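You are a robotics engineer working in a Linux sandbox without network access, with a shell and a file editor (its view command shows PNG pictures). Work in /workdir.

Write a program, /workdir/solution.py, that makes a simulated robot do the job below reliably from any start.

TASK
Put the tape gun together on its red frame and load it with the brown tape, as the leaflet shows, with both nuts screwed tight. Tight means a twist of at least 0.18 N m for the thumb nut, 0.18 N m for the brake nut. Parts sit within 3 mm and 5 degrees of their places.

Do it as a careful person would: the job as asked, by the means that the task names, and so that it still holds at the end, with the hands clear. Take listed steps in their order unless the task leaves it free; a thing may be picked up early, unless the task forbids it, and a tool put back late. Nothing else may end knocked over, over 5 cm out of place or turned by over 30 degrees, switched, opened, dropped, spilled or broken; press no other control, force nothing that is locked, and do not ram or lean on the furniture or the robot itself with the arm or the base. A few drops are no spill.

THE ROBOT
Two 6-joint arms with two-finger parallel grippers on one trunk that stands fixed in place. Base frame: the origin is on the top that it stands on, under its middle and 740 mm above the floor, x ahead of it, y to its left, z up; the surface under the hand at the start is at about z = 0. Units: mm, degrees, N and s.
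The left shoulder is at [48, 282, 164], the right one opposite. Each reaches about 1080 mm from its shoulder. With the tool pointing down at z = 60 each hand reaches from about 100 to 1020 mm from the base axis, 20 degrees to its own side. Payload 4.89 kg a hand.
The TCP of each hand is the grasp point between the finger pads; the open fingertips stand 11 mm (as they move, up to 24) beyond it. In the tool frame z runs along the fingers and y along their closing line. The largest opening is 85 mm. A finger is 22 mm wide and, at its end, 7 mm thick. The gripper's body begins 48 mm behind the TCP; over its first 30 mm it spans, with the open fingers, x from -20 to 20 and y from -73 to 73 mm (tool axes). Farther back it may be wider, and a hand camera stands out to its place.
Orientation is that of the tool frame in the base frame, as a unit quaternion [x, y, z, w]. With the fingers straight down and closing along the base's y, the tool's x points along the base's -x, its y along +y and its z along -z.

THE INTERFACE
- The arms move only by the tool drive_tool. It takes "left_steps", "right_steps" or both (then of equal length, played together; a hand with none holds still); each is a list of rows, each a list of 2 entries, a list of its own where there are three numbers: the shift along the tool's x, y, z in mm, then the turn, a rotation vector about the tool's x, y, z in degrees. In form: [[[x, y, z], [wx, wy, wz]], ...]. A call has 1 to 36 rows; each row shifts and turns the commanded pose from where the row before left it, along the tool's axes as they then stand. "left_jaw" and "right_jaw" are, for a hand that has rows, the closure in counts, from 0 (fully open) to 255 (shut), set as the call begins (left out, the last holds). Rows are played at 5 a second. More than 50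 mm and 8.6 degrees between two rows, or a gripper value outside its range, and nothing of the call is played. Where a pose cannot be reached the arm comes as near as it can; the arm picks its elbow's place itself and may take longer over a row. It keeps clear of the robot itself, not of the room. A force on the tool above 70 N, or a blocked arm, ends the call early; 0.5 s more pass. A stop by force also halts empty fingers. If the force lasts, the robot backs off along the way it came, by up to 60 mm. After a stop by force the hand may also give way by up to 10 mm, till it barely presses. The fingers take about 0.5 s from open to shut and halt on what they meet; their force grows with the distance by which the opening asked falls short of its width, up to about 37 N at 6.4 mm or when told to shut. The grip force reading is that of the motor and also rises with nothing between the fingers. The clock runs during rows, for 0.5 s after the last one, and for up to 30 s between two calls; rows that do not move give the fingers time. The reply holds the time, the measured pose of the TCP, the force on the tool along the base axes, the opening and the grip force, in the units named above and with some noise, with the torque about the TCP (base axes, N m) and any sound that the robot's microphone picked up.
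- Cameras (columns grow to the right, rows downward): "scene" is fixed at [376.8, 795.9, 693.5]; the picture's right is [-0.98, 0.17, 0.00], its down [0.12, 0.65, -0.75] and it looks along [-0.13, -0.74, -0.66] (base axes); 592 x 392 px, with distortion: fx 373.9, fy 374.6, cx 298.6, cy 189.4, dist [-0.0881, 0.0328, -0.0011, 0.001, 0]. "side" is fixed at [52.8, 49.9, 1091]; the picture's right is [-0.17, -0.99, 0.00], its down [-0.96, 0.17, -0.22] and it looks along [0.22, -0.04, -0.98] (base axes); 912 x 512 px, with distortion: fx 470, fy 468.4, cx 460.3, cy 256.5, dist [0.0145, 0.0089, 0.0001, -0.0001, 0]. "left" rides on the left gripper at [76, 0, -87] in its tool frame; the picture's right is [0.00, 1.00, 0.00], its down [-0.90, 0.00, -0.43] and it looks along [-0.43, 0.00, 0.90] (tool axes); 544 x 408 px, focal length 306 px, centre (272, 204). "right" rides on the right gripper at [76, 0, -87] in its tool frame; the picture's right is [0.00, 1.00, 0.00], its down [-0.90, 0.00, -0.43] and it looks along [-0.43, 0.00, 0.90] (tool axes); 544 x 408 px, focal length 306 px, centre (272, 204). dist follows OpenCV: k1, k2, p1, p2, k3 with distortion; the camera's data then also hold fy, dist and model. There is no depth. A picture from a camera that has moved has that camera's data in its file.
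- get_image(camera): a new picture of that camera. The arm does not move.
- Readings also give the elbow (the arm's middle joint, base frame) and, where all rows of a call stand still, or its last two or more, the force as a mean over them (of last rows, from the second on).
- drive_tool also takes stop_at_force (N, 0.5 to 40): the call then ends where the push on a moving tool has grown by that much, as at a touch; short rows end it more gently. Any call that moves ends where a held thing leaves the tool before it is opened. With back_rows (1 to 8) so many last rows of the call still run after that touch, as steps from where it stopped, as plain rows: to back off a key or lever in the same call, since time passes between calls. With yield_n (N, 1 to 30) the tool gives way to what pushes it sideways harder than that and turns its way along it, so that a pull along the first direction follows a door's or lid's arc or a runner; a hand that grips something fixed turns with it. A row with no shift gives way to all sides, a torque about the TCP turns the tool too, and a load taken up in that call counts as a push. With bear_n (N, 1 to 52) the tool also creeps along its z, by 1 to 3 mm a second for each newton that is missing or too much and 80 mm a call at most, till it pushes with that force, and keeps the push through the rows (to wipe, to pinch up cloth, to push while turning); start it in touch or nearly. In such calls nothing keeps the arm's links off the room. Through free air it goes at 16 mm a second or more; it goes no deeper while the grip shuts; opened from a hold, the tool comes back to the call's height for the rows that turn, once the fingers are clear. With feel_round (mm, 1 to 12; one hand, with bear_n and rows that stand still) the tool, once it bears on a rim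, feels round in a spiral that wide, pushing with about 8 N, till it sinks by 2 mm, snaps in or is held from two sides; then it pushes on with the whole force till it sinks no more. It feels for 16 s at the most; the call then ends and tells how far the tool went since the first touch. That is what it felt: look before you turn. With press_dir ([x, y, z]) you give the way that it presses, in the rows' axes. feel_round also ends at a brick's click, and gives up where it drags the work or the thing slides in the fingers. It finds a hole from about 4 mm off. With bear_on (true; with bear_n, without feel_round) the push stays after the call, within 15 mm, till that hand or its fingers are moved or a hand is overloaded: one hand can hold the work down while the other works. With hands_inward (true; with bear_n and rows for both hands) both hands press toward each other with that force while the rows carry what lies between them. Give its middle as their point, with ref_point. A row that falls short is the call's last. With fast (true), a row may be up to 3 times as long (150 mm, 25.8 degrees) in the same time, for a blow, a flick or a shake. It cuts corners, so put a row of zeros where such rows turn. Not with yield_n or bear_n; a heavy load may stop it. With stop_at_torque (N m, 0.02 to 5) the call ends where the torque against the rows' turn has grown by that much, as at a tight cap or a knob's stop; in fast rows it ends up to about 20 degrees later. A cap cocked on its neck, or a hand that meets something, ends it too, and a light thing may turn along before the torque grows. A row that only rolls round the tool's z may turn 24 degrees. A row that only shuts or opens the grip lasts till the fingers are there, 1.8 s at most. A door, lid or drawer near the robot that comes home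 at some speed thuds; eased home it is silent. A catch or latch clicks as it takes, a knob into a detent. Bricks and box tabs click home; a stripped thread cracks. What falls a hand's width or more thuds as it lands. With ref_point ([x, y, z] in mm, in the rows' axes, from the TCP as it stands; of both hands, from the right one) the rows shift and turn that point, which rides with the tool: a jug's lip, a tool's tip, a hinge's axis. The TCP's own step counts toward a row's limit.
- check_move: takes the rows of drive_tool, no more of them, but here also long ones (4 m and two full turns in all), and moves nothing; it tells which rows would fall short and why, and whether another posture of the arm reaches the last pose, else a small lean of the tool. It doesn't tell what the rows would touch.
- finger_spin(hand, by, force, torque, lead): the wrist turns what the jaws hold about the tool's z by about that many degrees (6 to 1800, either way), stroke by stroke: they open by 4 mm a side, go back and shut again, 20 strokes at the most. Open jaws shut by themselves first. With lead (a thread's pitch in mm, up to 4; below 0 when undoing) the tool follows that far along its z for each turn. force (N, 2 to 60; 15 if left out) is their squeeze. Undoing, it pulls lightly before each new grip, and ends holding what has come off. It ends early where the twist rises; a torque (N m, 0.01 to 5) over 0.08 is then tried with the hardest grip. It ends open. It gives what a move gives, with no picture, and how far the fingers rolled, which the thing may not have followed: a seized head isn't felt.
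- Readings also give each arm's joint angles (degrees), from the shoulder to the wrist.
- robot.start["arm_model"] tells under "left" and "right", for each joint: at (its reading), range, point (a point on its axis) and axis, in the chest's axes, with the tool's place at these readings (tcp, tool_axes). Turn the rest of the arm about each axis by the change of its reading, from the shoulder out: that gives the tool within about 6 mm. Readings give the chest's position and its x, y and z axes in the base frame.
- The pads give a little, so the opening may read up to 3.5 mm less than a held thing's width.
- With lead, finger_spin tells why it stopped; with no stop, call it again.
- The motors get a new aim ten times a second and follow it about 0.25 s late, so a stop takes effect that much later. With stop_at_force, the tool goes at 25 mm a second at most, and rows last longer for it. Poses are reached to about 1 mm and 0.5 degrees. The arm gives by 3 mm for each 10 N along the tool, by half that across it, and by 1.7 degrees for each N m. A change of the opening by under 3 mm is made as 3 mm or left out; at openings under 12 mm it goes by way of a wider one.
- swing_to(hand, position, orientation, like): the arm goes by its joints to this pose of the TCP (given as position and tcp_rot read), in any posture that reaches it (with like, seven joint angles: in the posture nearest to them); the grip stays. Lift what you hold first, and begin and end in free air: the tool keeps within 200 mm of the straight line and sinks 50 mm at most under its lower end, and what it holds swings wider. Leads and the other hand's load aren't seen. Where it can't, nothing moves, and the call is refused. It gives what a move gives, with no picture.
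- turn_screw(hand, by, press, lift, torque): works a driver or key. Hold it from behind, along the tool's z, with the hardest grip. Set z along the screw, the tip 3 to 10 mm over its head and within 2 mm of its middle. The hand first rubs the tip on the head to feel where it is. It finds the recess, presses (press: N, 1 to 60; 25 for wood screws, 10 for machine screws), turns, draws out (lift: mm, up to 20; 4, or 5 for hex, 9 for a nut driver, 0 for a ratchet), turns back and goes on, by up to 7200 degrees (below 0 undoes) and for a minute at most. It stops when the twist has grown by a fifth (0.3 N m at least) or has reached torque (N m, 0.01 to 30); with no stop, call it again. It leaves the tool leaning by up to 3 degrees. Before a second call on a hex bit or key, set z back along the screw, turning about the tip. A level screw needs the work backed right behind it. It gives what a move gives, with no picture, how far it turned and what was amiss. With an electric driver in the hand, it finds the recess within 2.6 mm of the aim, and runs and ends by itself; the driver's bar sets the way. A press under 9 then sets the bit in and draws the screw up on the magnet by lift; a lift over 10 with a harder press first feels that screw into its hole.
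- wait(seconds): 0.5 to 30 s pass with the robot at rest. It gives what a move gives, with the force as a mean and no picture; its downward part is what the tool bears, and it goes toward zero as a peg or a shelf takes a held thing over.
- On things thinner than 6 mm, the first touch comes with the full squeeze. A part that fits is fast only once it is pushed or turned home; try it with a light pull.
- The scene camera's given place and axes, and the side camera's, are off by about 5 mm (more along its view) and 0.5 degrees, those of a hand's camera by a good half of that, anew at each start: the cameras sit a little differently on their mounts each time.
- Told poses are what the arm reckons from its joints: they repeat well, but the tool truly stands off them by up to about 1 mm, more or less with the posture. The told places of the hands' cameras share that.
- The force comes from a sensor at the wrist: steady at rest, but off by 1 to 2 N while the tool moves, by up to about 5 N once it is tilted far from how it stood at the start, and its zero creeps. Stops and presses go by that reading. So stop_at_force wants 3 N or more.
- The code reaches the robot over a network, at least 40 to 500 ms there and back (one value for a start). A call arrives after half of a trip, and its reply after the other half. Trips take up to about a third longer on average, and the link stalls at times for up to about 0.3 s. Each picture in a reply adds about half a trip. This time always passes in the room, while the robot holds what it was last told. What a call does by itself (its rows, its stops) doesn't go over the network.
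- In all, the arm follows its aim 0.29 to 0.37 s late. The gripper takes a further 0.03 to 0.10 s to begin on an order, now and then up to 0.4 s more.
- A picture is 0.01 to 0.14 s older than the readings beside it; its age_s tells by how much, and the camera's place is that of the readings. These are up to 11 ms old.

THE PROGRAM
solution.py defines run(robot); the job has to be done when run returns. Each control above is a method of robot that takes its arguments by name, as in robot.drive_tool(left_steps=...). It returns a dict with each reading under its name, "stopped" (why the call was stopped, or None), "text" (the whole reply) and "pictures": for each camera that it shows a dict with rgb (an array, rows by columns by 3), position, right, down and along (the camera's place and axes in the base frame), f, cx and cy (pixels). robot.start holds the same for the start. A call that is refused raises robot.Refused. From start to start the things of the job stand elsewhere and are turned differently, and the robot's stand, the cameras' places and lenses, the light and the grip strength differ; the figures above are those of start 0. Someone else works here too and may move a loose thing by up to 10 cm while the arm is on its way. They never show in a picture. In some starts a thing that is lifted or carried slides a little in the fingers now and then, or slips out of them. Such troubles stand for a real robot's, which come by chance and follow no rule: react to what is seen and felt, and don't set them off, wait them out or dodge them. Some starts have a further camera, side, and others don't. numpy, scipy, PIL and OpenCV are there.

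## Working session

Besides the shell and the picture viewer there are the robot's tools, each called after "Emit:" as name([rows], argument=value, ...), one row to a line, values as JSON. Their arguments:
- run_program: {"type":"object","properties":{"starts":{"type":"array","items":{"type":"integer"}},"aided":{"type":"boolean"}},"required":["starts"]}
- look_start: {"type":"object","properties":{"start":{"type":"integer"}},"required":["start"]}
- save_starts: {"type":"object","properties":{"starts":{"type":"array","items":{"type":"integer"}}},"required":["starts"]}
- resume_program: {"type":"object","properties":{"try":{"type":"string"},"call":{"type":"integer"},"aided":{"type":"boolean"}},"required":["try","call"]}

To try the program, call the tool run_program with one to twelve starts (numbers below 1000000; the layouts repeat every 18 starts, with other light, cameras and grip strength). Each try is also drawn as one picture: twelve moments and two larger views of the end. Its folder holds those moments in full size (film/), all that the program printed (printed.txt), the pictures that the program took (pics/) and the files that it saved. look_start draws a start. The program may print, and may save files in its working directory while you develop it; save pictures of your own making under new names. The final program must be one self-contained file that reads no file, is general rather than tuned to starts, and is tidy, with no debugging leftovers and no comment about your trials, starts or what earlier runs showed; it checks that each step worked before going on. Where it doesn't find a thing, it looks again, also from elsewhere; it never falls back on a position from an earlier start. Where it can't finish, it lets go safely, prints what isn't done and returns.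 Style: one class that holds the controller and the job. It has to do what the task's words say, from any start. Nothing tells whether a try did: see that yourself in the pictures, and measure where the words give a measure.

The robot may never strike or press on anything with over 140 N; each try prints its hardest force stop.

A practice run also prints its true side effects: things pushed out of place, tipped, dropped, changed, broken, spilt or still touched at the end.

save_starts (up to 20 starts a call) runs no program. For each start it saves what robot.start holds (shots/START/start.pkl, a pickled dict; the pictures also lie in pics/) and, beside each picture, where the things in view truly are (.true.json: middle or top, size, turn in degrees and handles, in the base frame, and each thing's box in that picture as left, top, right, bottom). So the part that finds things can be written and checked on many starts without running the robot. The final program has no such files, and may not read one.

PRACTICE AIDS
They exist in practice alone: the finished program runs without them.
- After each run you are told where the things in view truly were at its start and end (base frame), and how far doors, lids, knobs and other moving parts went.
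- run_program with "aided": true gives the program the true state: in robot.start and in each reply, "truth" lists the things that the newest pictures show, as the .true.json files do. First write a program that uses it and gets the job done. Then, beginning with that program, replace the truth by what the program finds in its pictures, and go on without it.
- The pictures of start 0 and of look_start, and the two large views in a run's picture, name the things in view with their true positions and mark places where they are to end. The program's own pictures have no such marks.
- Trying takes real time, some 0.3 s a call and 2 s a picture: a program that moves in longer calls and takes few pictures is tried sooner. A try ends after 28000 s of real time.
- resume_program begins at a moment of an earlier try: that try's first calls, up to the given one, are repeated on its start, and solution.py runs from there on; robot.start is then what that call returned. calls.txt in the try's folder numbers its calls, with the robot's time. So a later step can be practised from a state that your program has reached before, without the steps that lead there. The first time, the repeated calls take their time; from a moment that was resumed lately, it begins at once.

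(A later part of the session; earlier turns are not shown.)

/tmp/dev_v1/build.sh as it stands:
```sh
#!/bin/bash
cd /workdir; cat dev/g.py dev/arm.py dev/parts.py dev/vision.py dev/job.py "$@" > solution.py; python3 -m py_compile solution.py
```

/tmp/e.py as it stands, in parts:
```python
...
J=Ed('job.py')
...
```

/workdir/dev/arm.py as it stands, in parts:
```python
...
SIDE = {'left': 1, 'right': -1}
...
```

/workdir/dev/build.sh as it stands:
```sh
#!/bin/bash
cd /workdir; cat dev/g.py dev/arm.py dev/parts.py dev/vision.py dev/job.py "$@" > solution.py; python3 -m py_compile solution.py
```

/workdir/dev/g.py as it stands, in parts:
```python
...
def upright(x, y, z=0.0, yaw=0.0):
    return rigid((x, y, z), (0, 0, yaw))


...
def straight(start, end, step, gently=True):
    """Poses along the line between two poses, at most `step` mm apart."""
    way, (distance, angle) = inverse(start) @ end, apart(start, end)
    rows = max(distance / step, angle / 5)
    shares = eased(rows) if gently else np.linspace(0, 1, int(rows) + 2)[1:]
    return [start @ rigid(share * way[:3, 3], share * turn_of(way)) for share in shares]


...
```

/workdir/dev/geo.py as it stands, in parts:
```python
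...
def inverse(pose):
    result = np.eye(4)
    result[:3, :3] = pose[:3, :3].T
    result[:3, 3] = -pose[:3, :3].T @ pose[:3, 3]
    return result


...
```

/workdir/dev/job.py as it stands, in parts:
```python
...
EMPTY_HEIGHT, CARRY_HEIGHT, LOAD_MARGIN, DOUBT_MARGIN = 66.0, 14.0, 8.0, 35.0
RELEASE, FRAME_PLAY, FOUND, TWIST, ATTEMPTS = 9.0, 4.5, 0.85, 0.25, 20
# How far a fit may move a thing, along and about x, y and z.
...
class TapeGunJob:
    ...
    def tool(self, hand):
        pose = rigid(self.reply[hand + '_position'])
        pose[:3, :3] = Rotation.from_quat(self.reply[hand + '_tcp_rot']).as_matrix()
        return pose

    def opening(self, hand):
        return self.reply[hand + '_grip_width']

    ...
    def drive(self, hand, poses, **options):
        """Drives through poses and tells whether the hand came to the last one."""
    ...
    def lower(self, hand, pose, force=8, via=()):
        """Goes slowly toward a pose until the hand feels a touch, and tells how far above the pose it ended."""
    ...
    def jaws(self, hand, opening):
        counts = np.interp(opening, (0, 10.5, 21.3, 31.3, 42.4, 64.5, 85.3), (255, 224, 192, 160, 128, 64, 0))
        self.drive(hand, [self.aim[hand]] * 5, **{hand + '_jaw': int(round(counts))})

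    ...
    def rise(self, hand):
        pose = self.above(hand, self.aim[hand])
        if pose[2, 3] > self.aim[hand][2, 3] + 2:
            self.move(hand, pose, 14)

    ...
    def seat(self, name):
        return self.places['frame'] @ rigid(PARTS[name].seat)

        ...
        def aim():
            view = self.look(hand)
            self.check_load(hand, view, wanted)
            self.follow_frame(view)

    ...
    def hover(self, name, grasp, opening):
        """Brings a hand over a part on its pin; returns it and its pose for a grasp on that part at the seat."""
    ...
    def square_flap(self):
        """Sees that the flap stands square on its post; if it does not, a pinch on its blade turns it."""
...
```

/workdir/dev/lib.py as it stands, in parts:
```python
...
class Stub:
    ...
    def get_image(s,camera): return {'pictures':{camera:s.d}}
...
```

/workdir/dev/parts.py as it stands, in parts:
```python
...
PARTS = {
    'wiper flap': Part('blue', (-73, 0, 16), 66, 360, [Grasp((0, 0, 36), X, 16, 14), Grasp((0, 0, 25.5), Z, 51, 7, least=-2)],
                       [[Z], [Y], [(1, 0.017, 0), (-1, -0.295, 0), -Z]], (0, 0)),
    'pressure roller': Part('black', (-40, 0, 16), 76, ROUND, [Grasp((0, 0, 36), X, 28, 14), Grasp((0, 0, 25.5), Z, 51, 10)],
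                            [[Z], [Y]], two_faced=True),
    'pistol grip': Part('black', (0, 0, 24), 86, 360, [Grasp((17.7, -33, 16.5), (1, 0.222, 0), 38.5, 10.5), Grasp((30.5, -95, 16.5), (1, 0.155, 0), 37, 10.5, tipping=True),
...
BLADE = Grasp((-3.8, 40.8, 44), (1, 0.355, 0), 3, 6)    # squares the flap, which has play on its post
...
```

Emit:
resume_program(try="019_start53", call=518, aided=true)

```text
start 53: the program ran to its end; ended at 1393 s after 117 calls; force stops 0; side effects: none; picture: runs/022_start53/film.png
truly, at the start (base frame, mm): wiper flap middle [289.0, 71.0, 26.0], turned -16.0 degrees; pressure roller middle [218.0, -51.0, 26.0], turned 134.0 degrees; pistol grip middle [204.0, 230.0, 22.0], turned -7.0 degrees; cheek bar middle [429.0, 156.0, 14.0], turned -90.0 degrees; tape hub middle [448.0, -533.0, 26.0], turned -163.0 degrees; parcel tape middle [503.0, -326.0, 24.0], turned -33.0 degrees; brake disc middle [288.0, -131.0, 5.0], turned -2.0 degrees; thumb nut middle [494.0, 145.0, 8.0], turned -25.0 degrees; brake nut middle [236.0, -298.0, 8.0], turned 63.0 degrees; leaflet middle [638.0, -29.0, 133.0], turned -91.0 degrees; tape gun frame middle [431.0, -98.0, 52.0], turned -90.0 degrees; rib rest middle [429.0, 156.0, 6.0], turned 0.0 degrees
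truly, at the end (base frame, mm): wiper flap middle [408.0, -33.0, 42.0], turned -87.0 degrees; pressure roller middle [387.0, -67.0, 42.0], turned 116.0 degrees; pistol grip middle [334.0, -129.0, 46.0], turned -89.0 degrees; cheek bar middle [388.0, -85.0, 70.0], turned -89.0 degrees; tape hub middle [459.0, -141.0, 42.0], turned -89.0 degrees; parcel tape middle [458.0, -141.0, 43.0], turned -31.0 degrees; brake disc middle [458.0, -141.0, 73.0], turned 30.0 degrees; thumb nut middle [388.0, -108.0, 80.0], turned -57.0 degrees; brake nut middle [459.0, -142.0, 86.0], turned 80.0 degrees; tape gun frame middle [431.0, -97.0, 52.0], turned -89.0 degrees; leaflet middle [638.0, -29.0, 133.0], turned -91.0 degrees; rib rest middle [427.0, 162.0, 6.0], turned 0.0 degrees
0.29] -68.0 -92.0
thumb nut -1.5 tool -64.6 [-0.09, 0.04, -0.05] -67.0 -91.0
thumb nut -1.5 tool -63.2 [-0.14, 0.05, -0.12] -66.0 -90.0
thumb nut -1.5 tool -62.0 [-0.21, -0.04, -0.19] -65.0 -89.0
thumb nut -1.5 tool -60.2 [-0.04, -0.03, -0.23] -64.0 -89.0
thumb nut -1.5 tool -59.0 [-0.05, -0.02, -0.18] -64.0 -89.0
thumb nut -1.5 tool -57.2 [-0.18, -0.02, -0.2] -64.0 -89.0
thumb nut -1.5 tool -55.9 [-0.08, -0.08, -0.18] -63.0 -89.0
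thumb nut -1.5 tool -54.1 [-0.15, 0.17, -0.14] -63.0 -89.0
thumb nut -1.5 tool -52.8 [-0.14, -0.02, -0.18] -63.0 -89.0
thumb nut -1.5 tool -51.1 [-0.15, 0.09, -0.09] -62.0 -89.0
thumb nut -1.5 tool -49.8 [-0.17, 0.01, -0.23] -62.0 -89.0
thumb nut -1.5 tool -48.1 [-0.08, -0.11, -0.26] -62.0 -89.0
thumb nut -1.5 tool -46.9 [-0.3, 0.13, -0.16] -61.0 -89.0
thumb nut -1.5 tool -45.3 [-0.06, 0.05, -0.29] -60.0 -89.0
thumb nut -1.5 tool -43.8 [-0.15, -0.11, -0.26] -59.0 -89.0
thumb nut -1.5 tool -42.3 [-0.12, 0.14, -0.2] -57.0 -89.0
{'name': 'brake nut', 'centre': [459.0, -142.0, 86.0], 'size': [36.0, 36.0, 16.0], 'yaw': 68.0, 'tilt': 0, 'foot_top_z': [78.0, 94.0]}
brake nut 0 tool -43.8 [-0.25, -0.03, 0.03] 68.0 -89.0
brake nut 1.0 tool -44.5 [-0.15, -0.01, 0.15] 67.0 -90.0
brake nut 1.0 tool -45.0 [-0.14, 0.01, 0.25] 66.0 -90.0
brake nut 1.0 tool -46.3 [-0.19, 0.05, 0.27] 65.0 -90.0
brake nut 1.0 tool -47.3 [-0.16, 0.0, 0.27] 64.0 -90.0
brake nut 1.0 tool -48.3 [-0.14, -0.01, 0.28] 63.0 -90.0
brake nut 1.0 tool -49.3 [-0.18, 0.02, 0.3] 62.0 -90.0
brake nut 1.0 tool -50.2 [-0.17, 0.0, 0.34] 61.0 -90.0
brake nut -1.5 tool -49.5 [-0.14, -0.05, -0.11] 62.0 -89.0
brake nut -1.5 tool -48.0 [-0.13, -0.02, -0.23] 63.0 -89.0
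brake nut -1.5 tool -46.7 [-0.03, -0.08, -0.11] 63.0 -89.0
brake nut -1.5 tool -45.1 [-0.09, -0.05, -0.12] 63.0 -89.0
brake nut -1.5 tool -43.8 [-0.17, -0.03, -0.24] 63.0 -89.0
brake nut -1.5 tool -42.1 [-0.14, -0.05, -0.32] 65.0 -89.0
brake nut -1.5 tool -40.9 [-0.21, 0.03, -0.26] 66.0 -89.0
brake nut -1.5 tool -39.2 [-0.2, 0.16, -0.2] 67.0 -89.0
brake nut -1.5 tool -37.6 [-0.26, 0.08, -0.21] 69.0 -89.0
brake nut -1.5 tool -35.9 [-0.13, 0.04, -0.18] 71.0 -89.0
brake nut -1.5 tool -34.6 [-0.23, 0.03, -0.16] 72.0 -89.0
brake nut -1.5 tool -32.9 [-0.12, 0.12, -0.15] 74.0 -89.0
brake nut -1.5 tool -31.6 [-0.09, -0.05, -0.14] 75.0 -89.0
brake nut -1.5 tool -30.3 [-0.21, 0.05, -0.1] 76.0 -89.0
brake nut -1.5 tool -28.2 [-0.19, -0.05, -0.15] 78.0 -89.0
brake nut -1.5 tool -26.8 [-0.23, 0.05, -0.06] 80.0 -89.0
done 8 time 1393.0
```

```bash
cd /workdir; head -14 runs/022*/printed.txt | cut -c1-200
```

```text
{'name': 'thumb nut', 'centre': [388.0, -108.0, 80.0], 'size': [28.0, 28.0, 16.0], 'yaw': -63.0, 'tilt': 0, 'foot_top_z': [72.0, 88.0]}
thumb nut 0 tool -58.9 [-0.23, 0.13, 0.0] -63.0 -89.0
thumb nut 1.0 tool -59.7 [-0.13, -0.02, 0.15] -64.0 -90.0
thumb nut 1.0 tool -60.7 [-0.1, 0.0, 0.1] -65.0 -91.0
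thumb nut 1.0 tool -61.4 [0.03, 0.05, 0.14] -65.0 -91.0
thumb nut 1.0 tool -62.4 [-0.07, 0.05, 0.28] -66.0 -92.0
thumb nut 1.0 tool -63.3 [-0.1, 0.03, 0.31] -67.0 -92.0
thumb nut 1.0 tool -64.5 [-0.04, -0.02, 0.3] -67.0 -92.0
thumb nut 1.0 tool -65.1 [-0.09, 0.08, 0.29] -68.0 -92.0
thumb nut -1.5 tool -64.6 [-0.09, 0.04, -0.05] -67.0 -91.0
thumb nut -1.5 tool -63.2 [-0.14, 0.05, -0.12] -66.0 -90.0
thumb nut -1.5 tool -62.0 [-0.21, -0.04, -0.19] -65.0 -89.0
thumb nut -1.5 tool -60.2 [-0.04, -0.03, -0.23] -64.0 -89.0
thumb nut -1.5 tool -59.0 [-0.05, -0.02, -0.18] -64.0 -89.0
```

```bash
cd /workdir; cat > /tmp/b.py <<'EOF'
def _body(J):
    for name in ('thumb nut','brake nut'):
        part=PARTS[name]; grasp=part.grasps[0]._replace(depth=2.7)
        for h in SIDE: J.rise(h)
        hand,pose=J.hover(name,grasp,grasp.width+12)
        J.lower(hand,pose)
        for tq in (0.3,0.35,0.4,0.5,0.6,0.8):
            r=J.robot.finger_spin(hand=hand,by=120,force=15,torque=tq,lead=part.lead); J.reply=r
            t=J.robot.get_image(camera=hand)['truth']
            y={x['name']:x.get('yaw') for x in t}
            print(name,tq,[l for l in r['text'].split('\n') if l.startswith(('heard','stopped','fingers rolled'))],y.get(name),y.get('tape gun frame'))
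        J.aim[hand]=J.tool(hand); J.jaws(hand,grasp.width+12); J.rise(hand)
EOF
python3 dev/resume.py 019_start53 75 /tmp/b.py
```

```text
try 019_start53 call 518
```

Emit:
resume_program(try="019_start53", call=518, aided=true)

```text
start 53: the program ran to its end; ended at 1486 s after 43 calls; force stops 0; side effects: none; picture: runs/023_start53/film.png
truly, at the start (base frame, mm): wiper flap middle [289.0, 71.0, 26.0], turned -16.0 degrees; pressure roller middle [218.0, -51.0, 26.0], turned 134.0 degrees; pistol grip middle [204.0, 230.0, 22.0], turned -7.0 degrees; cheek bar middle [429.0, 156.0, 14.0], turned -90.0 degrees; tape hub middle [448.0, -533.0, 26.0], turned -163.0 degrees; parcel tape middle [503.0, -326.0, 24.0], turned -33.0 degrees; brake disc middle [288.0, -131.0, 5.0], turned -2.0 degrees; thumb nut middle [494.0, 145.0, 8.0], turned -25.0 degrees; brake nut middle [236.0, -298.0, 8.0], turned 63.0 degrees; leaflet middle [638.0, -29.0, 133.0], turned -91.0 degrees; tape gun frame middle [431.0, -98.0, 52.0], turned -90.0 degrees; rib rest middle [429.0, 156.0, 6.0], turned 0.0 degrees
truly, at the end (base frame, mm): wiper flap middle [409.0, -34.0, 42.0], turned -87.0 degrees; pressure roller middle [387.0, -68.0, 42.0], turned 116.0 degrees; pistol grip middle [334.0, -129.0, 46.0], turned -90.0 degrees; cheek bar middle [388.0, -86.0, 70.0], turned -90.0 degrees; tape hub middle [458.0, -143.0, 42.0], turned -90.0 degrees; parcel tape middle [457.0, -144.0, 43.0], turned -32.0 degrees; brake disc middle [457.0, -143.0, 73.0], turned 29.0 degrees; thumb nut middle [388.0, -109.0, 80.0], turned -82.0 degrees; brake nut middle [458.0, -143.0, 86.0], turned 35.0 degrees; tape gun frame middle [431.0, -99.0, 52.0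], turned -90.0 degrees; leaflet middle [638.0, -29.0, 133.0], turned -91.0 degrees; rib rest middle [427.0, 162.0, 6.0], turned 0.0 degrees
thumb nut 0.3 ['fingers rolled: 0.0', 'stopped: the twist at the wrist rose to the torque asked for'] -65.0 -89.0
thumb nut 0.35 ['fingers rolled: 5.0', 'stopped: the twist at the wrist rose to the torque asked for'] -64.0 -89.0
thumb nut 0.4 ['fingers rolled: 0.0', 'stopped: the twist at the wrist rose to the torque asked for'] -73.0 -89.0
thumb nut 0.5 ['fingers rolled: 0.0', 'stopped: the twist at the wrist rose to the torque asked for'] -78.0 -89.0
thumb nut 0.6 ['fingers rolled: 46.0', 'stopped: the twist at the wrist rose to the torque asked for'] -81.0 -91.0
thumb nut 0.8 ['fingers rolled: 120.0'] -84.0 -91.0
brake nut 0.3 ['fingers rolled: 0.0', 'stopped: the twist at the wrist rose to the torque asked for'] 65.0 -90.0
brake nut 0.35 ['fingers rolled: 0.0', 'stopped: the twist at the wrist rose to the torque asked for'] 59.0 -90.0
brake nut 0.4 ['fingers rolled: 0.0', 'stopped: the twist at the wrist rose to the torque asked for'] 52.0 -89.0
brake nut 0.5 ['fingers rolled: 0.0', 'stopped: the twist at the wrist rose to the torque asked for'] 44.0 -90.0
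brake nut 0.6 ['fingers rolled: 0.0', 'stopped: the twist at the wrist rose to the torque asked for'] 36.0 -90.0
brake nut 0.8 ['fingers rolled: 4.0', 'stopped: the twist at the wrist rose to the torque asked for'] 35.0 -90.0
done 8 time 1485.6
```

```bash
cd /workdir; sed -i 's/9.0, 4.5, 0.85, 0.25, 20/9.0, 4.5, 0.85, 0.32, 20/' dev/job.py; cat > /tmp/b.py <<'EOF'
def _body(J):
    name='wiper flap'
    def tr(t):
        y={x['name']:(x['centre'],x.get('yaw')) for x in J.robot.get_image(camera='scene')['truth']}
        print(t,y.get(name),y.get('tape gun frame'))
    for turn in (8,-8):
        for h in SIDE: J.rise(h)
        hand,pose=J.hover(name,BLADE,24)
        print('short',J.lower(hand,pose)); J.jaws(hand,0); print('w',J.opening(hand))
        s=J.seat(name); J.drive(hand,straight(J.aim[hand],s@upright(0,0,0,turn)@inverse(s)@J.aim[hand],1),stop_at_force=5)
        J.jaws(hand,24); J.rise(hand); tr('skewed')
        J.square_flap(); tr('squared')
EOF
python3 dev/resume.py 019_start53 75 /tmp/b.py
```

```text
try 019_start53 call 518
```

Emit:
resume_program(try="019_start53", call=518, aided=true)

```text
start 53: the program ran to its end; ended at 1434 s after 83 calls; force stops 0; side effects: none; picture: runs/024_start53/film.png
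truly, at the start (base frame, mm): wiper flap middle [289.0, 71.0, 26.0], turned -16.0 degrees; pressure roller middle [218.0, -51.0, 26.0], turned 134.0 degrees; pistol grip middle [204.0, 230.0, 22.0], turned -7.0 degrees; cheek bar middle [429.0, 156.0, 14.0], turned -90.0 degrees; tape hub middle [448.0, -533.0, 26.0], turned -163.0 degrees; parcel tape middle [503.0, -326.0, 24.0], turned -33.0 degrees; brake disc middle [288.0, -131.0, 5.0], turned -2.0 degrees; thumb nut middle [494.0, 145.0, 8.0], turned -25.0 degrees; brake nut middle [236.0, -298.0, 8.0], turned 63.0 degrees; leaflet middle [638.0, -29.0, 133.0], turned -91.0 degrees; tape gun frame middle [431.0, -98.0, 52.0], turned -90.0 degrees; rib rest middle [429.0, 156.0, 6.0], turned 0.0 degrees
truly, at the end (base frame, mm): wiper flap middle [409.0, -35.0, 42.0], turned -90.0 degrees; pressure roller middle [387.0, -68.0, 42.0], turned 116.0 degrees; pistol grip middle [334.0, -129.0, 46.0], turned -90.0 degrees; cheek bar middle [388.0, -86.0, 70.0], turned -90.0 degrees; tape hub middle [458.0, -143.0, 42.0], turned -90.0 degrees; parcel tape middle [458.0, -143.0, 43.0], turned -32.0 degrees; brake disc middle [458.0, -143.0, 73.0], turned 29.0 degrees; thumb nut middle [388.0, -109.0, 80.0], turned -63.0 degrees; brake nut middle [458.0, -143.0, 86.0], turned 67.0 degrees; tape gun frame middle [431.0, -99.0, 52.0], turned -90.0 degrees; leaflet middle [638.0, -29.0, 133.0], turned -91.0 degrees; rib rest middle [427.0, 162.0, 6.0], turned 0.0 degrees
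short -0.055544466483013366
w 3.2
skewed ([408.0, -31.0, 42.0], -82.0) ([431.0, -98.0, 52.0], -89.0)
squared ([408.0, -34.0, 42.0], -89.0) ([431.0, -98.0, 52.0], -89.0)
short -0.2556476320364993
w 3.2
skewed ([409.0, -37.0, 42.0], -97.0) ([431.0, -99.0, 52.0], -90.0)
squared ([409.0, -35.0, 42.0], -90.0) ([431.0, -99.0, 52.0], -90.0)
done 8 time 1432.7
```

```bash
cd /workdir; grep -n "TWIST" dev/job.py; grep -n "def settled" dev/job.py; sed -i 's/^_SEED=.*/_SEED=5; _WHICH=["cheek bar","thumb nut","brake nut","pistol grip"]/' dev/drop.py; dev/build.sh dev/log.py dev/drop.py; tail -1 solution.py; cat dev/drops.py
```

```text
13:RELEASE, FRAME_PLAY, FOUND, TWIST, ATTEMPTS = 9.0, 4.5, 0.85, 0.32, 20
882:            self.reply = self.robot.finger_spin(hand=hand, by=1800, force=15, torque=TWIST, lead=part.lead)
296:    def settled(self, name, pose):
_SEED=5; _WHICH=["cheek bar","thumb nut","brake nut","pistol grip"]
"""drops.py RUNPREFIX: where each dropped part was let go and where it lay (frame coordinates)"""
import sys,re; sys.path.insert(0,'/workdir/dev')
from lib import *
for folder in sorted(f for a in sys.argv[1:] for f in glob.glob(f'/workdir/runs/{a}*')):
    L=open(folder+'/log.txt').read().split('\n'); cur=None; print(folder.split('/')[-1])
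    for i,l in enumerate(L):
        m=re.search(r'install (\w+ \w+) \.\.\.',l)
        if m: cur=m[1]
        if 'DROP' in l or ('slipped' in l and 'RAISED' in l and 'lower' not in l):
            src=re.search(r'<(.*?)>',l)[1] if 'DROP' in l else 'slip'
            end=next((k for k in range(i,len(L)) if re.search(r' install .*(\.\.\.|RAISED)| end$',L[k])),len(L)-1)
            vs=[int(x) for x in re.findall(r'look v(\d+)','\n'.join(L[i:end]))]; t=None
            for n in vs[:5]:
                d=load(f'{folder}/v{n:03d}.pkl'); t=next((t for t in d['truth'] or [] if t['name']==cur),None)
                if t: break
            w=(np.round(carry(inverse(d['places']['frame']),t['centre'])).tolist(),'tilt',t['tilt']) if t else None
            picks=sum('pick_up' in x and x.endswith('...') for x in L[i:end])
            print(f'  {cur:16s} v{vs[0] if vs else 0} from {src} -> {w} picks {picks} views {len(vs)}','FAILED' if 'RAISED' in L[end] else '')
```

Emit:
run_program(starts=[41,42,45,46], aided=true)

```text
start 41: the program ran to its end; ended at 1375 s after 577 calls; force stops 0; side effects: none; picture: runs/025_start41/film.png
truly, at the start (base frame, mm): wiper flap middle [252.0, 137.0, 26.0], turned -101.0 degrees; pressure roller middle [170.0, 132.0, 26.0], turned 19.0 degrees; pistol grip middle [344.0, 314.0, 22.0], turned -76.0 degrees; cheek bar middle [330.0, 189.0, 14.0], turned -92.0 degrees; tape hub middle [229.0, -40.0, 26.0], turned -162.0 degrees; parcel tape middle [265.0, -300.0, 24.0], turned -22.0 degrees; brake disc middle [460.0, -227.0, 5.0], turned 34.0 degrees; thumb nut middle [158.0, 325.0, 8.0], turned 70.0 degrees; brake nut middle [371.0, -199.0, 8.0], turned 82.0 degrees; leaflet middle [634.0, 78.0, 133.0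], turned -92.0 degrees; rib rest middle [330.0, 189.0, 6.0], turned -2.0 degrees; tape gun frame middle [431.0, -48.0, 52.0], turned -90.0 degrees
truly, at the end (base frame, mm): wiper flap middle [412.0, 16.0, 42.0], turned -92.0 degrees; pressure roller middle [389.0, -17.0, 42.0], turned 28.0 degrees; pistol grip middle [334.0, -75.0, 46.0], turned -91.0 degrees; cheek bar middle [390.0, -34.0, 70.0], turned -91.0 degrees; tape hub middle [458.0, -93.0, 42.0], turned -172.0 degrees; parcel tape middle [458.0, -93.0, 43.0], turned 8.0 degrees; brake disc middle [457.0, -93.0, 73.0], turned 28.0 degrees; thumb nut middle [388.0, -57.0, 80.0], turned -68.0 degrees; brake nut middle [457.0, -94.0, 86.0], turned 53.0 degrees
Fitting the pistol grip: dropped pistol grip.
Fitting the cheek bar: dropped cheek bar.
Fitting the thumb nut: dropped thumb nut.
Fitting the brake nut: dropped brake nut.
done 9 time 1374.7 cpu 146

start 42: the program ran to its end; ended at 2222 s after 1236 calls; force stops 0; side effects: none; picture: runs/025_start42/film.png
truly, at the start (base frame, mm): wiper flap middle [175.0, 126.0, 26.0], turned -173.0 degrees; pressure roller middle [183.0, 40.0, 26.0], turned -18.0 degrees; pistol grip middle [82.0, 230.0, 22.0], turned 161.0 degrees; cheek bar middle [310.0, 139.0, 14.0], turned -99.0 degrees; tape hub middle [55.0, -292.0, 26.0], turned -53.0 degrees; parcel tape middle [397.0, -359.0, 24.0], turned 17.0 degrees; brake disc middle [334.0, -240.0, 5.0], turned -95.0 degrees; thumb nut middle [189.0, -249.0, 8.0], turned 6.0 degrees; leaflet middle [478.0, -31.0, 133.0], turned -89.0 degrees; tape gun frame middle [281.0, -98.0, 52.0], turned -90.0 degrees; rib rest middle [310.0, 139.0, 6.0], turned -9.0 degrees
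truly, at the end (base frame, mm): wiper flap middle [259.0, -34.0, 42.0], turned -90.0 degrees; pressure roller middle [238.0, -68.0, 42.0], turned -38.0 degrees; pistol grip middle [184.0, -128.0, 45.0], turned -90.0 degrees; cheek bar middle [307.0, 63.0, 22.0], turned -97.0 degrees; tape hub middle [55.0, -292.0, 26.0], turned -53.0 degrees; parcel tape middle [397.0, -359.0, 24.0], turned 17.0 degrees; brake disc middle [334.0, -240.0, 5.0], turned -95.0 degrees; thumb nut middle [189.0, -249.0, 8.0], turned 6.0 degrees; brake nut middle [171.0, -349.0, 8.0], turned 115.0 degrees
Fitting the pistol grip: dropped pistol grip.
Fitting the cheek bar: dropped cheek bar.
Fitting the cheek bar: no hand can get at the cheek bar.
Fitting the cheek bar: no hand can get at the cheek bar.
Fitting the cheek bar: no hand can get at the cheek bar.
Fitting the cheek bar: no hand can get at the cheek bar.
Fitting the cheek bar: no hand can get at the cheek bar.
Fitting the cheek bar: no hand can get at the cheek bar.
Fitting the cheek bar: no hand can get at the cheek bar.
Fitting the cheek bar: no hand can get at the cheek bar.
Fitting the cheek bar: no hand can get at the cheek bar.
Fitting the cheek bar: no hand can get at the cheek bar.
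Fitting the cheek bar: no hand can get at the cheek bar.
Fitting the cheek bar: no hand can get at the cheek bar.
Fitting the cheek bar: no hand can get at the cheek bar.
Fitting the cheek bar: no hand can get at the cheek bar.
Fitting the cheek bar: no hand can get at the cheek bar.
Fitting the cheek bar: no hand can get at the cheek bar.
Fitting the cheek bar: no hand can get at the cheek bar.
Fitting the cheek bar: no hand can get at the cheek bar.
Fitting the cheek bar: no hand can get at the cheek bar.
Stopped: the cheek bar could not be fitted. Not fitted: cheek bar, thumb nut, tape hub, parcel tape, brake disc, brake nut.
done 3 time 2221.5 cpu 324

start 45: the program ran to its end; ended at 1915 s after 709 calls; force stops 0; side effects: none; picture: runs/025_start45/film.png
truly, at the start (base frame, mm): wiper flap middle [258.0, 84.0, 26.0], turned 98.0 degrees; pressure roller middle [333.0, 317.0, 26.0], turned 97.0 degrees; pistol grip middle [107.0, 182.0, 22.0], turned -173.0 degrees; cheek bar middle [349.0, 142.0, 14.0], turned -96.0 degrees; tape hub middle [207.0, -233.0, 26.0], turned -110.0 degrees; parcel tape middle [294.0, -409.0, 24.0], turned 146.0 degrees; brake disc middle [308.0, -212.0, 5.0], turned -108.0 degrees; thumb nut middle [259.0, 224.0, 8.0], turned 88.0 degrees; brake nut middle [377.0, -217.0, 8.0], turned -137.0 degrees; leaflet middle [531.0, 11.0, 133.0], turned -88.0 degrees; rib rest middle [349.0, 142.0, 6.0], turned -6.0 degrees; tape gun frame middle [331.0, -48.0, 52.0], turned -90.0 degrees
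truly, at the end (base frame, mm): wiper flap middle [310.0, 15.0, 42.0], turned -91.0 degrees; pressure roller middle [288.0, -19.0, 42.0], turned 119.0 degrees; pistol grip middle [234.0, -78.0, 46.0], turned -90.0 degrees; cheek bar middle [289.0, -35.0, 70.0], turned -90.0 degrees; tape hub middle [358.0, -93.0, 42.0], turned -90.0 degrees; parcel tape middle [358.0, -93.0, 43.0], turned 144.0 degrees; brake disc middle [358.0, -93.0, 73.0], turned -92.0 degrees; thumb nut middle [288.0, -58.0, 80.0], turned -99.0 degrees; brake nut middle [358.0, -93.0, 86.0], turned -88.0 degrees
Fitting the pistol grip: dropped pistol grip.
Fitting the cheek bar: dropped cheek bar.
Fitting the thumb nut: dropped thumb nut.
Fitting the brake nut: dropped brake nut.
Fitting the brake nut: the brake nut is not where it was.
done 9 time 1914.8 cpu 174

start 46: the program ran to its end; ended at 2234 s after 820 calls; force stops 0; side effects: none; picture: runs/025_start46/film.png
truly, at the start (base frame, mm): wiper flap middle [269.0, 28.0, 26.0], turned 47.0 degrees; pressure roller middle [285.0, 116.0, 26.0], turned 1.0 degrees; pistol grip middle [269.0, 259.0, 22.0], turned 7.0 degrees; cheek bar middle [453.0, 154.0, 14.0], turned -79.0 degrees; tape hub middle [584.0, -280.0, 26.0], turned 87.0 degrees; parcel tape middle [352.0, -420.0, 24.0], turned -53.0 degrees; brake disc middle [308.0, -176.0, 5.0], turned 148.0 degrees; thumb nut middle [244.0, -65.0, 8.0], turned -34.0 degrees; brake nut middle [227.0, -417.0, 8.0], turned -3.0 degrees; leaflet middle [632.0, 2.0, 133.0], turned -90.0 degrees; tape gun frame middle [431.0, -48.0, 52.0], turned -90.0 degrees; rib rest middle [453.0, 154.0, 6.0], turned 11.0 degrees
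truly, at the end (base frame, mm): wiper flap middle [411.0, 13.0, 42.0], turned -97.0 degrees; pressure roller middle [389.0, -18.0, 42.0], turned -40.0 degrees; pistol grip middle [334.0, -78.0, 44.0], turned -90.0 degrees; cheek bar middle [388.0, -35.0, 70.0], turned -90.0 degrees; tape hub middle [584.0, -280.0, 26.0], turned 87.0 degrees; parcel tape middle [352.0, -420.0, 24.0], turned -53.0 degrees; brake disc middle [308.0, -176.0, 5.0], turned 148.0 degrees; thumb nut middle [341.0, -65.0, 65.0], turned -51.0 degrees; brake nut middle [227.0, -417.0, 8.0], turned -3.0 degrees
Fitting the pistol grip: dropped pistol grip.
Fitting the cheek bar: dropped cheek bar.
Fitting the thumb nut: dropped thumb nut.
Fitting the thumb nut: no hand can get at the thumb nut.
Fitting the thumb nut: no hand can get at the thumb nut.
Fitting the thumb nut: no hand can get at the thumb nut.
Fitting the thumb nut: no hand can get at the thumb nut.
Fitting the thumb nut: no hand can get at the thumb nut.
Fitting the thumb nut: no hand can get at the thumb nut.
Fitting the thumb nut: no hand can get at the thumb nut.
Fitting the thumb nut: no hand can get at the thumb nut.
Fitting the thumb nut: no hand can get at the thumb nut.
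Fitting the thumb nut: no hand can get at the thumb nut.
Fitting the thumb nut: no hand can get at the thumb nut.
Fitting the thumb nut: no hand can get at the thumb nut.
Fitting the thumb nut: no hand can get at the thumb nut.
Fitting the thumb nut: no hand can get at the thumb nut.
Fitting the thumb nut: no hand can get at the thumb nut.
Fitting the thumb nut: no hand can get at the thumb nut.
Fitting the thumb nut: no hand can get at the thumb nut.
Fitting the thumb nut: no hand can get at the thumb nut.
Fitting the thumb nut: no hand can get at the thumb nut.
Stopped: the thumb nut could not be fitted. Not fitted: thumb nut, tape hub, parcel tape, brake disc, brake nut.
done 4 time 2234.3 cpu 710
```

```bash
cd /workdir; python3 dev/drops.py 025; cat /tmp/lg.sh; cat /tmp/z.py; grep -n "DROP" runs/025_start42/log.txt runs/025_start46/log.txt | cut -c1-160
```

```text
025_start41
  pistol grip      v31 from -174.0 40.2 114.1 y6.2 t0.3 -> ([-146.0, 1.0, 22.0], 'tilt', 0) picks 1 views 9 
  cheek bar        v42 from -42.4 -1.5 114.6 y-0.5 t0.4 -> ([-66.0, 0.0, 72.0], 'tilt', 12) picks 1 views 9 
  thumb nut        v53 from -382.8 -227.0 33.8 y89.0 t0.1 -> ([-385.0, -227.0, 8.0], 'tilt', 0) picks 1 views 11 
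  brake nut        v78 from 142.3 -13.4 34.3 y92.4 t0.0 -> ([142.0, -14.0, 8.0], 'tilt', 0) picks 1 views 13 
025_start42
  pistol grip      v29 from -196.4 -63.5 66.9 y-79.4 t0.2 -> ([-250.0, -82.0, 22.0], 'tilt', 0) picks 1 views 9 
  cheek bar        v40 from -163.0 60.3 113.8 y-7.4 t0.0 -> ([-170.0, 69.0, 22.0], 'tilt', 90) picks 0 views 217 FAILED
025_start45
  pistol grip      v29 from -175.5 -132.8 66.9 y-76.7 t0.1 -> ([-222.0, -163.0, 22.0], 'tilt', 0) picks 1 views 9 
  cheek bar        v40 from -145.0 52.7 85.5 y-5.5 t0.0 -> ([-169.0, 55.0, 14.0], 'tilt', 0) picks 1 views 9 
  thumb nut        v51 from -178.1 3.1 67.6 y86.9 t0.3 -> ([-196.0, 30.0, 8.0], 'tilt', 180) picks 3 views 15 
  brake nut        v80 from 74.5 78.1 113.5 y88.7 t0.0 -> ([161.0, 107.0, 8.0], 'tilt', 180) picks 4 views 26 
025_start46
  pistol grip      v29 from -233.6 -106.0 66.3 y165.2 t0.3 -> ([-242.0, -54.0, 22.0], 'tilt', 0) picks 1 views 9 
  cheek bar        v40 from -58.5 32.1 114.2 y3.6 t0.2 -> ([-136.0, 26.0, 12.0], 'tilt', 9) picks 1 views 9 
  thumb nut        v51 from 7.0 -47.0 135.0 y80.3 t0.2 -> ([8.0, -49.0, 65.0], 'tilt', 2) picks 0 views 119 FAILED
#!/bin/bash
# run from to
cut -c1-${4:-150} /workdir/runs/$1*/log.txt | grep -v "move_frame\|best_fit\| find \|approach.*->\|pick_up.*\.\.\.\|approach.*\.\.\." | sed 's/stopped in row/row/; s/ hand)//; s/drive_tool //' | awk -v a=$2 -v b=$3 '$1>=a && $1<=b'
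import sys; sys.path.insert(0,'/tmp')
from w import *
# z.py RUN x y z half views...
run=sys.argv[1]; P=np.array([float(a) for a in sys.argv[2:5]]); half=float(sys.argv[5]); out=[]
for n in sys.argv[6:]:
    j,v=restore(run,n); L=carry(inverse(v['camera']),P); px=project(v,L); s=200/(half*v['focal']/L[2])
    im=(255*(v['rgb']/255.)**.5).astype(np.uint8)
    im=cv2.warpAffine(im,np.array([[s,0,200-px[0]*s],[0,s,200-px[1]*s]]),(400,400),flags=cv2.INTER_CUBIC)[::-1,::-1].copy()
    cv2.putText(im,n,(4,16),0,.6,(255,255,0),1); out.append(im)
tile(out,4,'/workdir/pics/a.png')
runs/025_start42/log.txt:95: 161   313 DROP pistol grip from <-196.4 -63.5 66.9 y-79.4 t0.2>
runs/025_start42/log.txt:145: 227   457 DROP cheek bar from <-163.0 60.3 113.8 y-7.4 t0.0>
runs/025_start46/log.txt:95: 166   346 DROP pistol grip from <-233.6 -106.0 66.3 y165.2 t0.3>
runs/025_start46/log.txt:146: 235   516 DROP cheek bar from <-58.5 32.1 114.2 y3.6 t0.2>
runs/025_start46/log.txt:196: 306   660 DROP thumb nut from <7.0 -47.0 135.0 y80.3 t0.2>
```

```bash
cd /workdir; /tmp/lg.sh 025_start42 227 290 | head -40; /tmp/lg.sh 025_start46 306 360 | head -30; python3 /tmp/z.py 025_start42 307 63 20 90 40 42 43 44; cp pics/a.png pics/b.png; python3 /tmp/z.py 025_start46 341 -65 60 70 51 53 54 55
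```

```text
 227   457 DROP cheek bar from <-163.0 60.3 113.8 y-7.4 t0.0>
 228   458    ! right [296.1, 61.9, 130.8] F[0.3, 0.2, 0.5] w34.0 heard: thud
 228   458   put_on_pin cheek bar Plan(29 right w28 o50 at<238.4 -85.9 84.6 y90.3 t0.0>) RAISED dropped cheek bar
 228   458   search cheek bar ...
 236   472     look v040 left <250.3 -17.3 247.2 y-120.0 t22.2> w84.8
 240   482     look v041 left <366.6 120.5 247.4 y39.7 t22.0> w84.8
 244   488     look v042 left <381.6 237.5 450.3 y11.1 t0.3> w84.8
 248   492     look v043 left <390.4 66.1 450.7 y-4.8 t15.0> w84.8
 252   496     look v044 left <198.1 80.1 449.4 y-17.9 t24.7> w84.8
 257   502     look v045 right <381.3 -237.7 449.5 y-10.9 t0.2> w84.8
 261   507     look v046 right <391.0 -65.7 450.5 y5.0 t14.8> w84.8
 268   515     look v047 right <197.8 -79.0 449.9 y18.1 t24.9> w84.8
 268   515     study cheek bar <322.0 87.1 12.0 y86.9 t0.0> ...
 272   525       look v048 left <326.5 74.3 153.0 y-120.0 t15.0> w84.8
 276   532       look v049 left <339.2 48.0 151.4 y-40.1 t0.2> w84.8
 282   542       look v050 left <311.9 55.6 153.3 y40.1 t14.9> w84.8
 282   542       fathom cheek bar [3] -> (<302.9 41.1 18.6 y-89.2 t89.6> 1.66)
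 282   542       detour cheek bar -> None
 282   542     choose cheek bar -> None
 282   542       detour cheek bar -> None
 282   542     choose cheek bar -> None
 282   542       detour cheek bar -> None
 282   542     choose cheek bar -> None
 282   542       detour cheek bar -> None
 282   542     choose cheek bar -> None
 282   542   obstacle cheek bar -> None
 282   542       detour cheek bar -> None
 282   542     choose cheek bar False -> None
 282   542   approach cheek bar False RAISED no hand can get at the cheek bar
 282   542   search cheek bar ...
 286   558     look v051 left <307.1 64.7 264.5 y-99.8 t0.0> w84.8
 290   568     look v052 left <377.3 122.1 246.4 y40.0 t22.1> w84.8
 306   660 DROP thumb nut from <7.0 -47.0 135.0 y80.3 t0.2>
 307   661   put_on_pin thumb nut Plan(20 left w28 o50 at<389.6 -57.7 99.6 y-45.3 t0.0>) RAISED dropped thumb nut
 307   661   search thumb nut ...
 312   670     look v051 left <394.7 3.3 256.0 y-100.0 t15.2> w84.4
 316   678     look v052 left <323.2 -81.1 256.3 y19.8 t15.1> w84.4
 316   678     study thumb nut <749.1 -273.9 16.0 y179.9 t0.0> ...
 316   678       fathom thumb nut () -> (None 0)
 320   690     look v053 left <396.3 270.6 450.4 y10.0 t0.2> w84.4
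 324   694     look v054 left <403.5 274.3 450.4 y14.5 t25.1> w84.4
 328   700     look v055 left <405.5 84.2 450.5 y16.3 t15.3> w84.4
 332   705     look v056 left <174.2 84.9 449.9 y-13.5 t25.0> w84.4
 336   709     look v057 right <395.2 -270.2 450.2 y-9.9 t0.2> w85.2
 340   714     look v058 right <402.0 -273.9 450.2 y-14.9 t24.9> w85.2
 344   719     look v059 right <404.7 -84.7 450.9 y-15.9 t15.3> w85.2
 350   728     look v060 right <174.1 -84.7 449.6 y13.1 t25.1> w85.2
 350   728     study thumb nut <749.0 -315.4 16.0 y179.3 t0.0> ...
 350   728       fathom thumb nut () -> (None 0)
 354   746     look v061 left <384.6 218.6 400.4 y-47.8 t20.0> w84.4
 358   756     look v062 left <458.6 164.2 399.9 y82.3 t10.1> w84.4
```

View /workdir/pics/b.png

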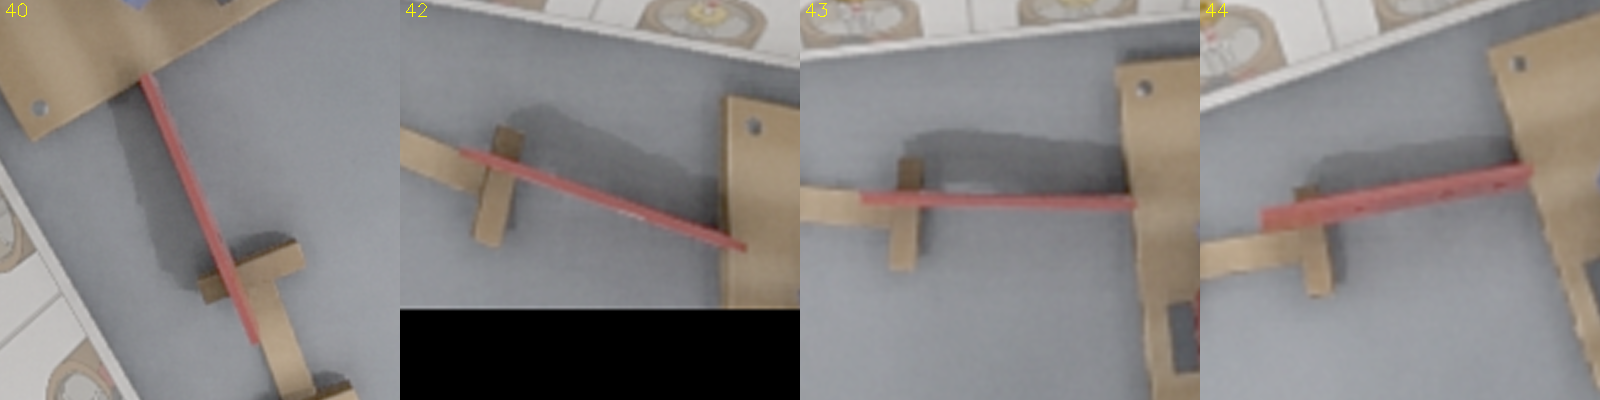

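View /workdir/pics/a.png

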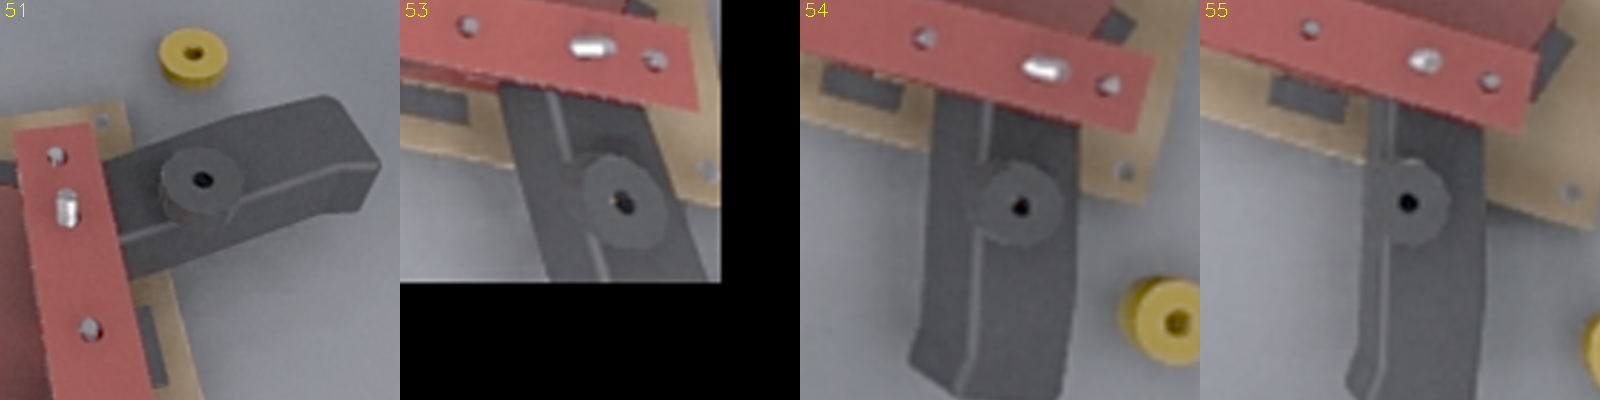

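```bash
cd /workdir; /tmp/lg.sh 025_start46 360 420 | head -40
```

```text
 365   772     look v063 left <249.5 -20.9 419.8 y-80.1 t24.7> w84.4
 369   778     look v064 left <457.8 230.8 400.4 y-108.1 t10.1> w84.4
 373   785     look v065 right <385.1 -219.3 400.1 y48.1 t19.8> w85.2
 377   795     look v066 right <458.9 -163.5 399.7 y-82.1 t10.1> w85.2
 384   813     look v067 right <249.1 20.9 419.8 y80.3 t24.9> w85.2
 388   819     look v068 right <457.9 -230.6 399.9 y108.3 t10.0> w85.2
 388   819     study thumb nut <750.3 -282.5 16.0 y178.7 t0.0> ...
 388   819       fathom thumb nut () -> (None 0)
 388   819   search thumb nut ...
 394   843     look v069 left <357.4 249.8 450.1 y14.8 t0.1> w84.4
 398   848     look v070 left <381.5 236.8 450.3 y7.1 t25.0> w84.4
 402   853     look v071 left <349.0 67.5 450.0 y-18.7 t15.2> w84.4
 406   859     look v072 left <126.3 59.4 450.0 y-20.0 t25.0> w84.4
 410   863     look v073 right <357.5 -250.0 449.9 y-14.9 t0.3> w85.2
 414   868     look v074 right <382.3 -237.0 449.7 y-7.5 t24.8> w85.2
 418   873     look v075 right <348.5 -68.1 450.2 y19.0 t15.0> w85.2
```

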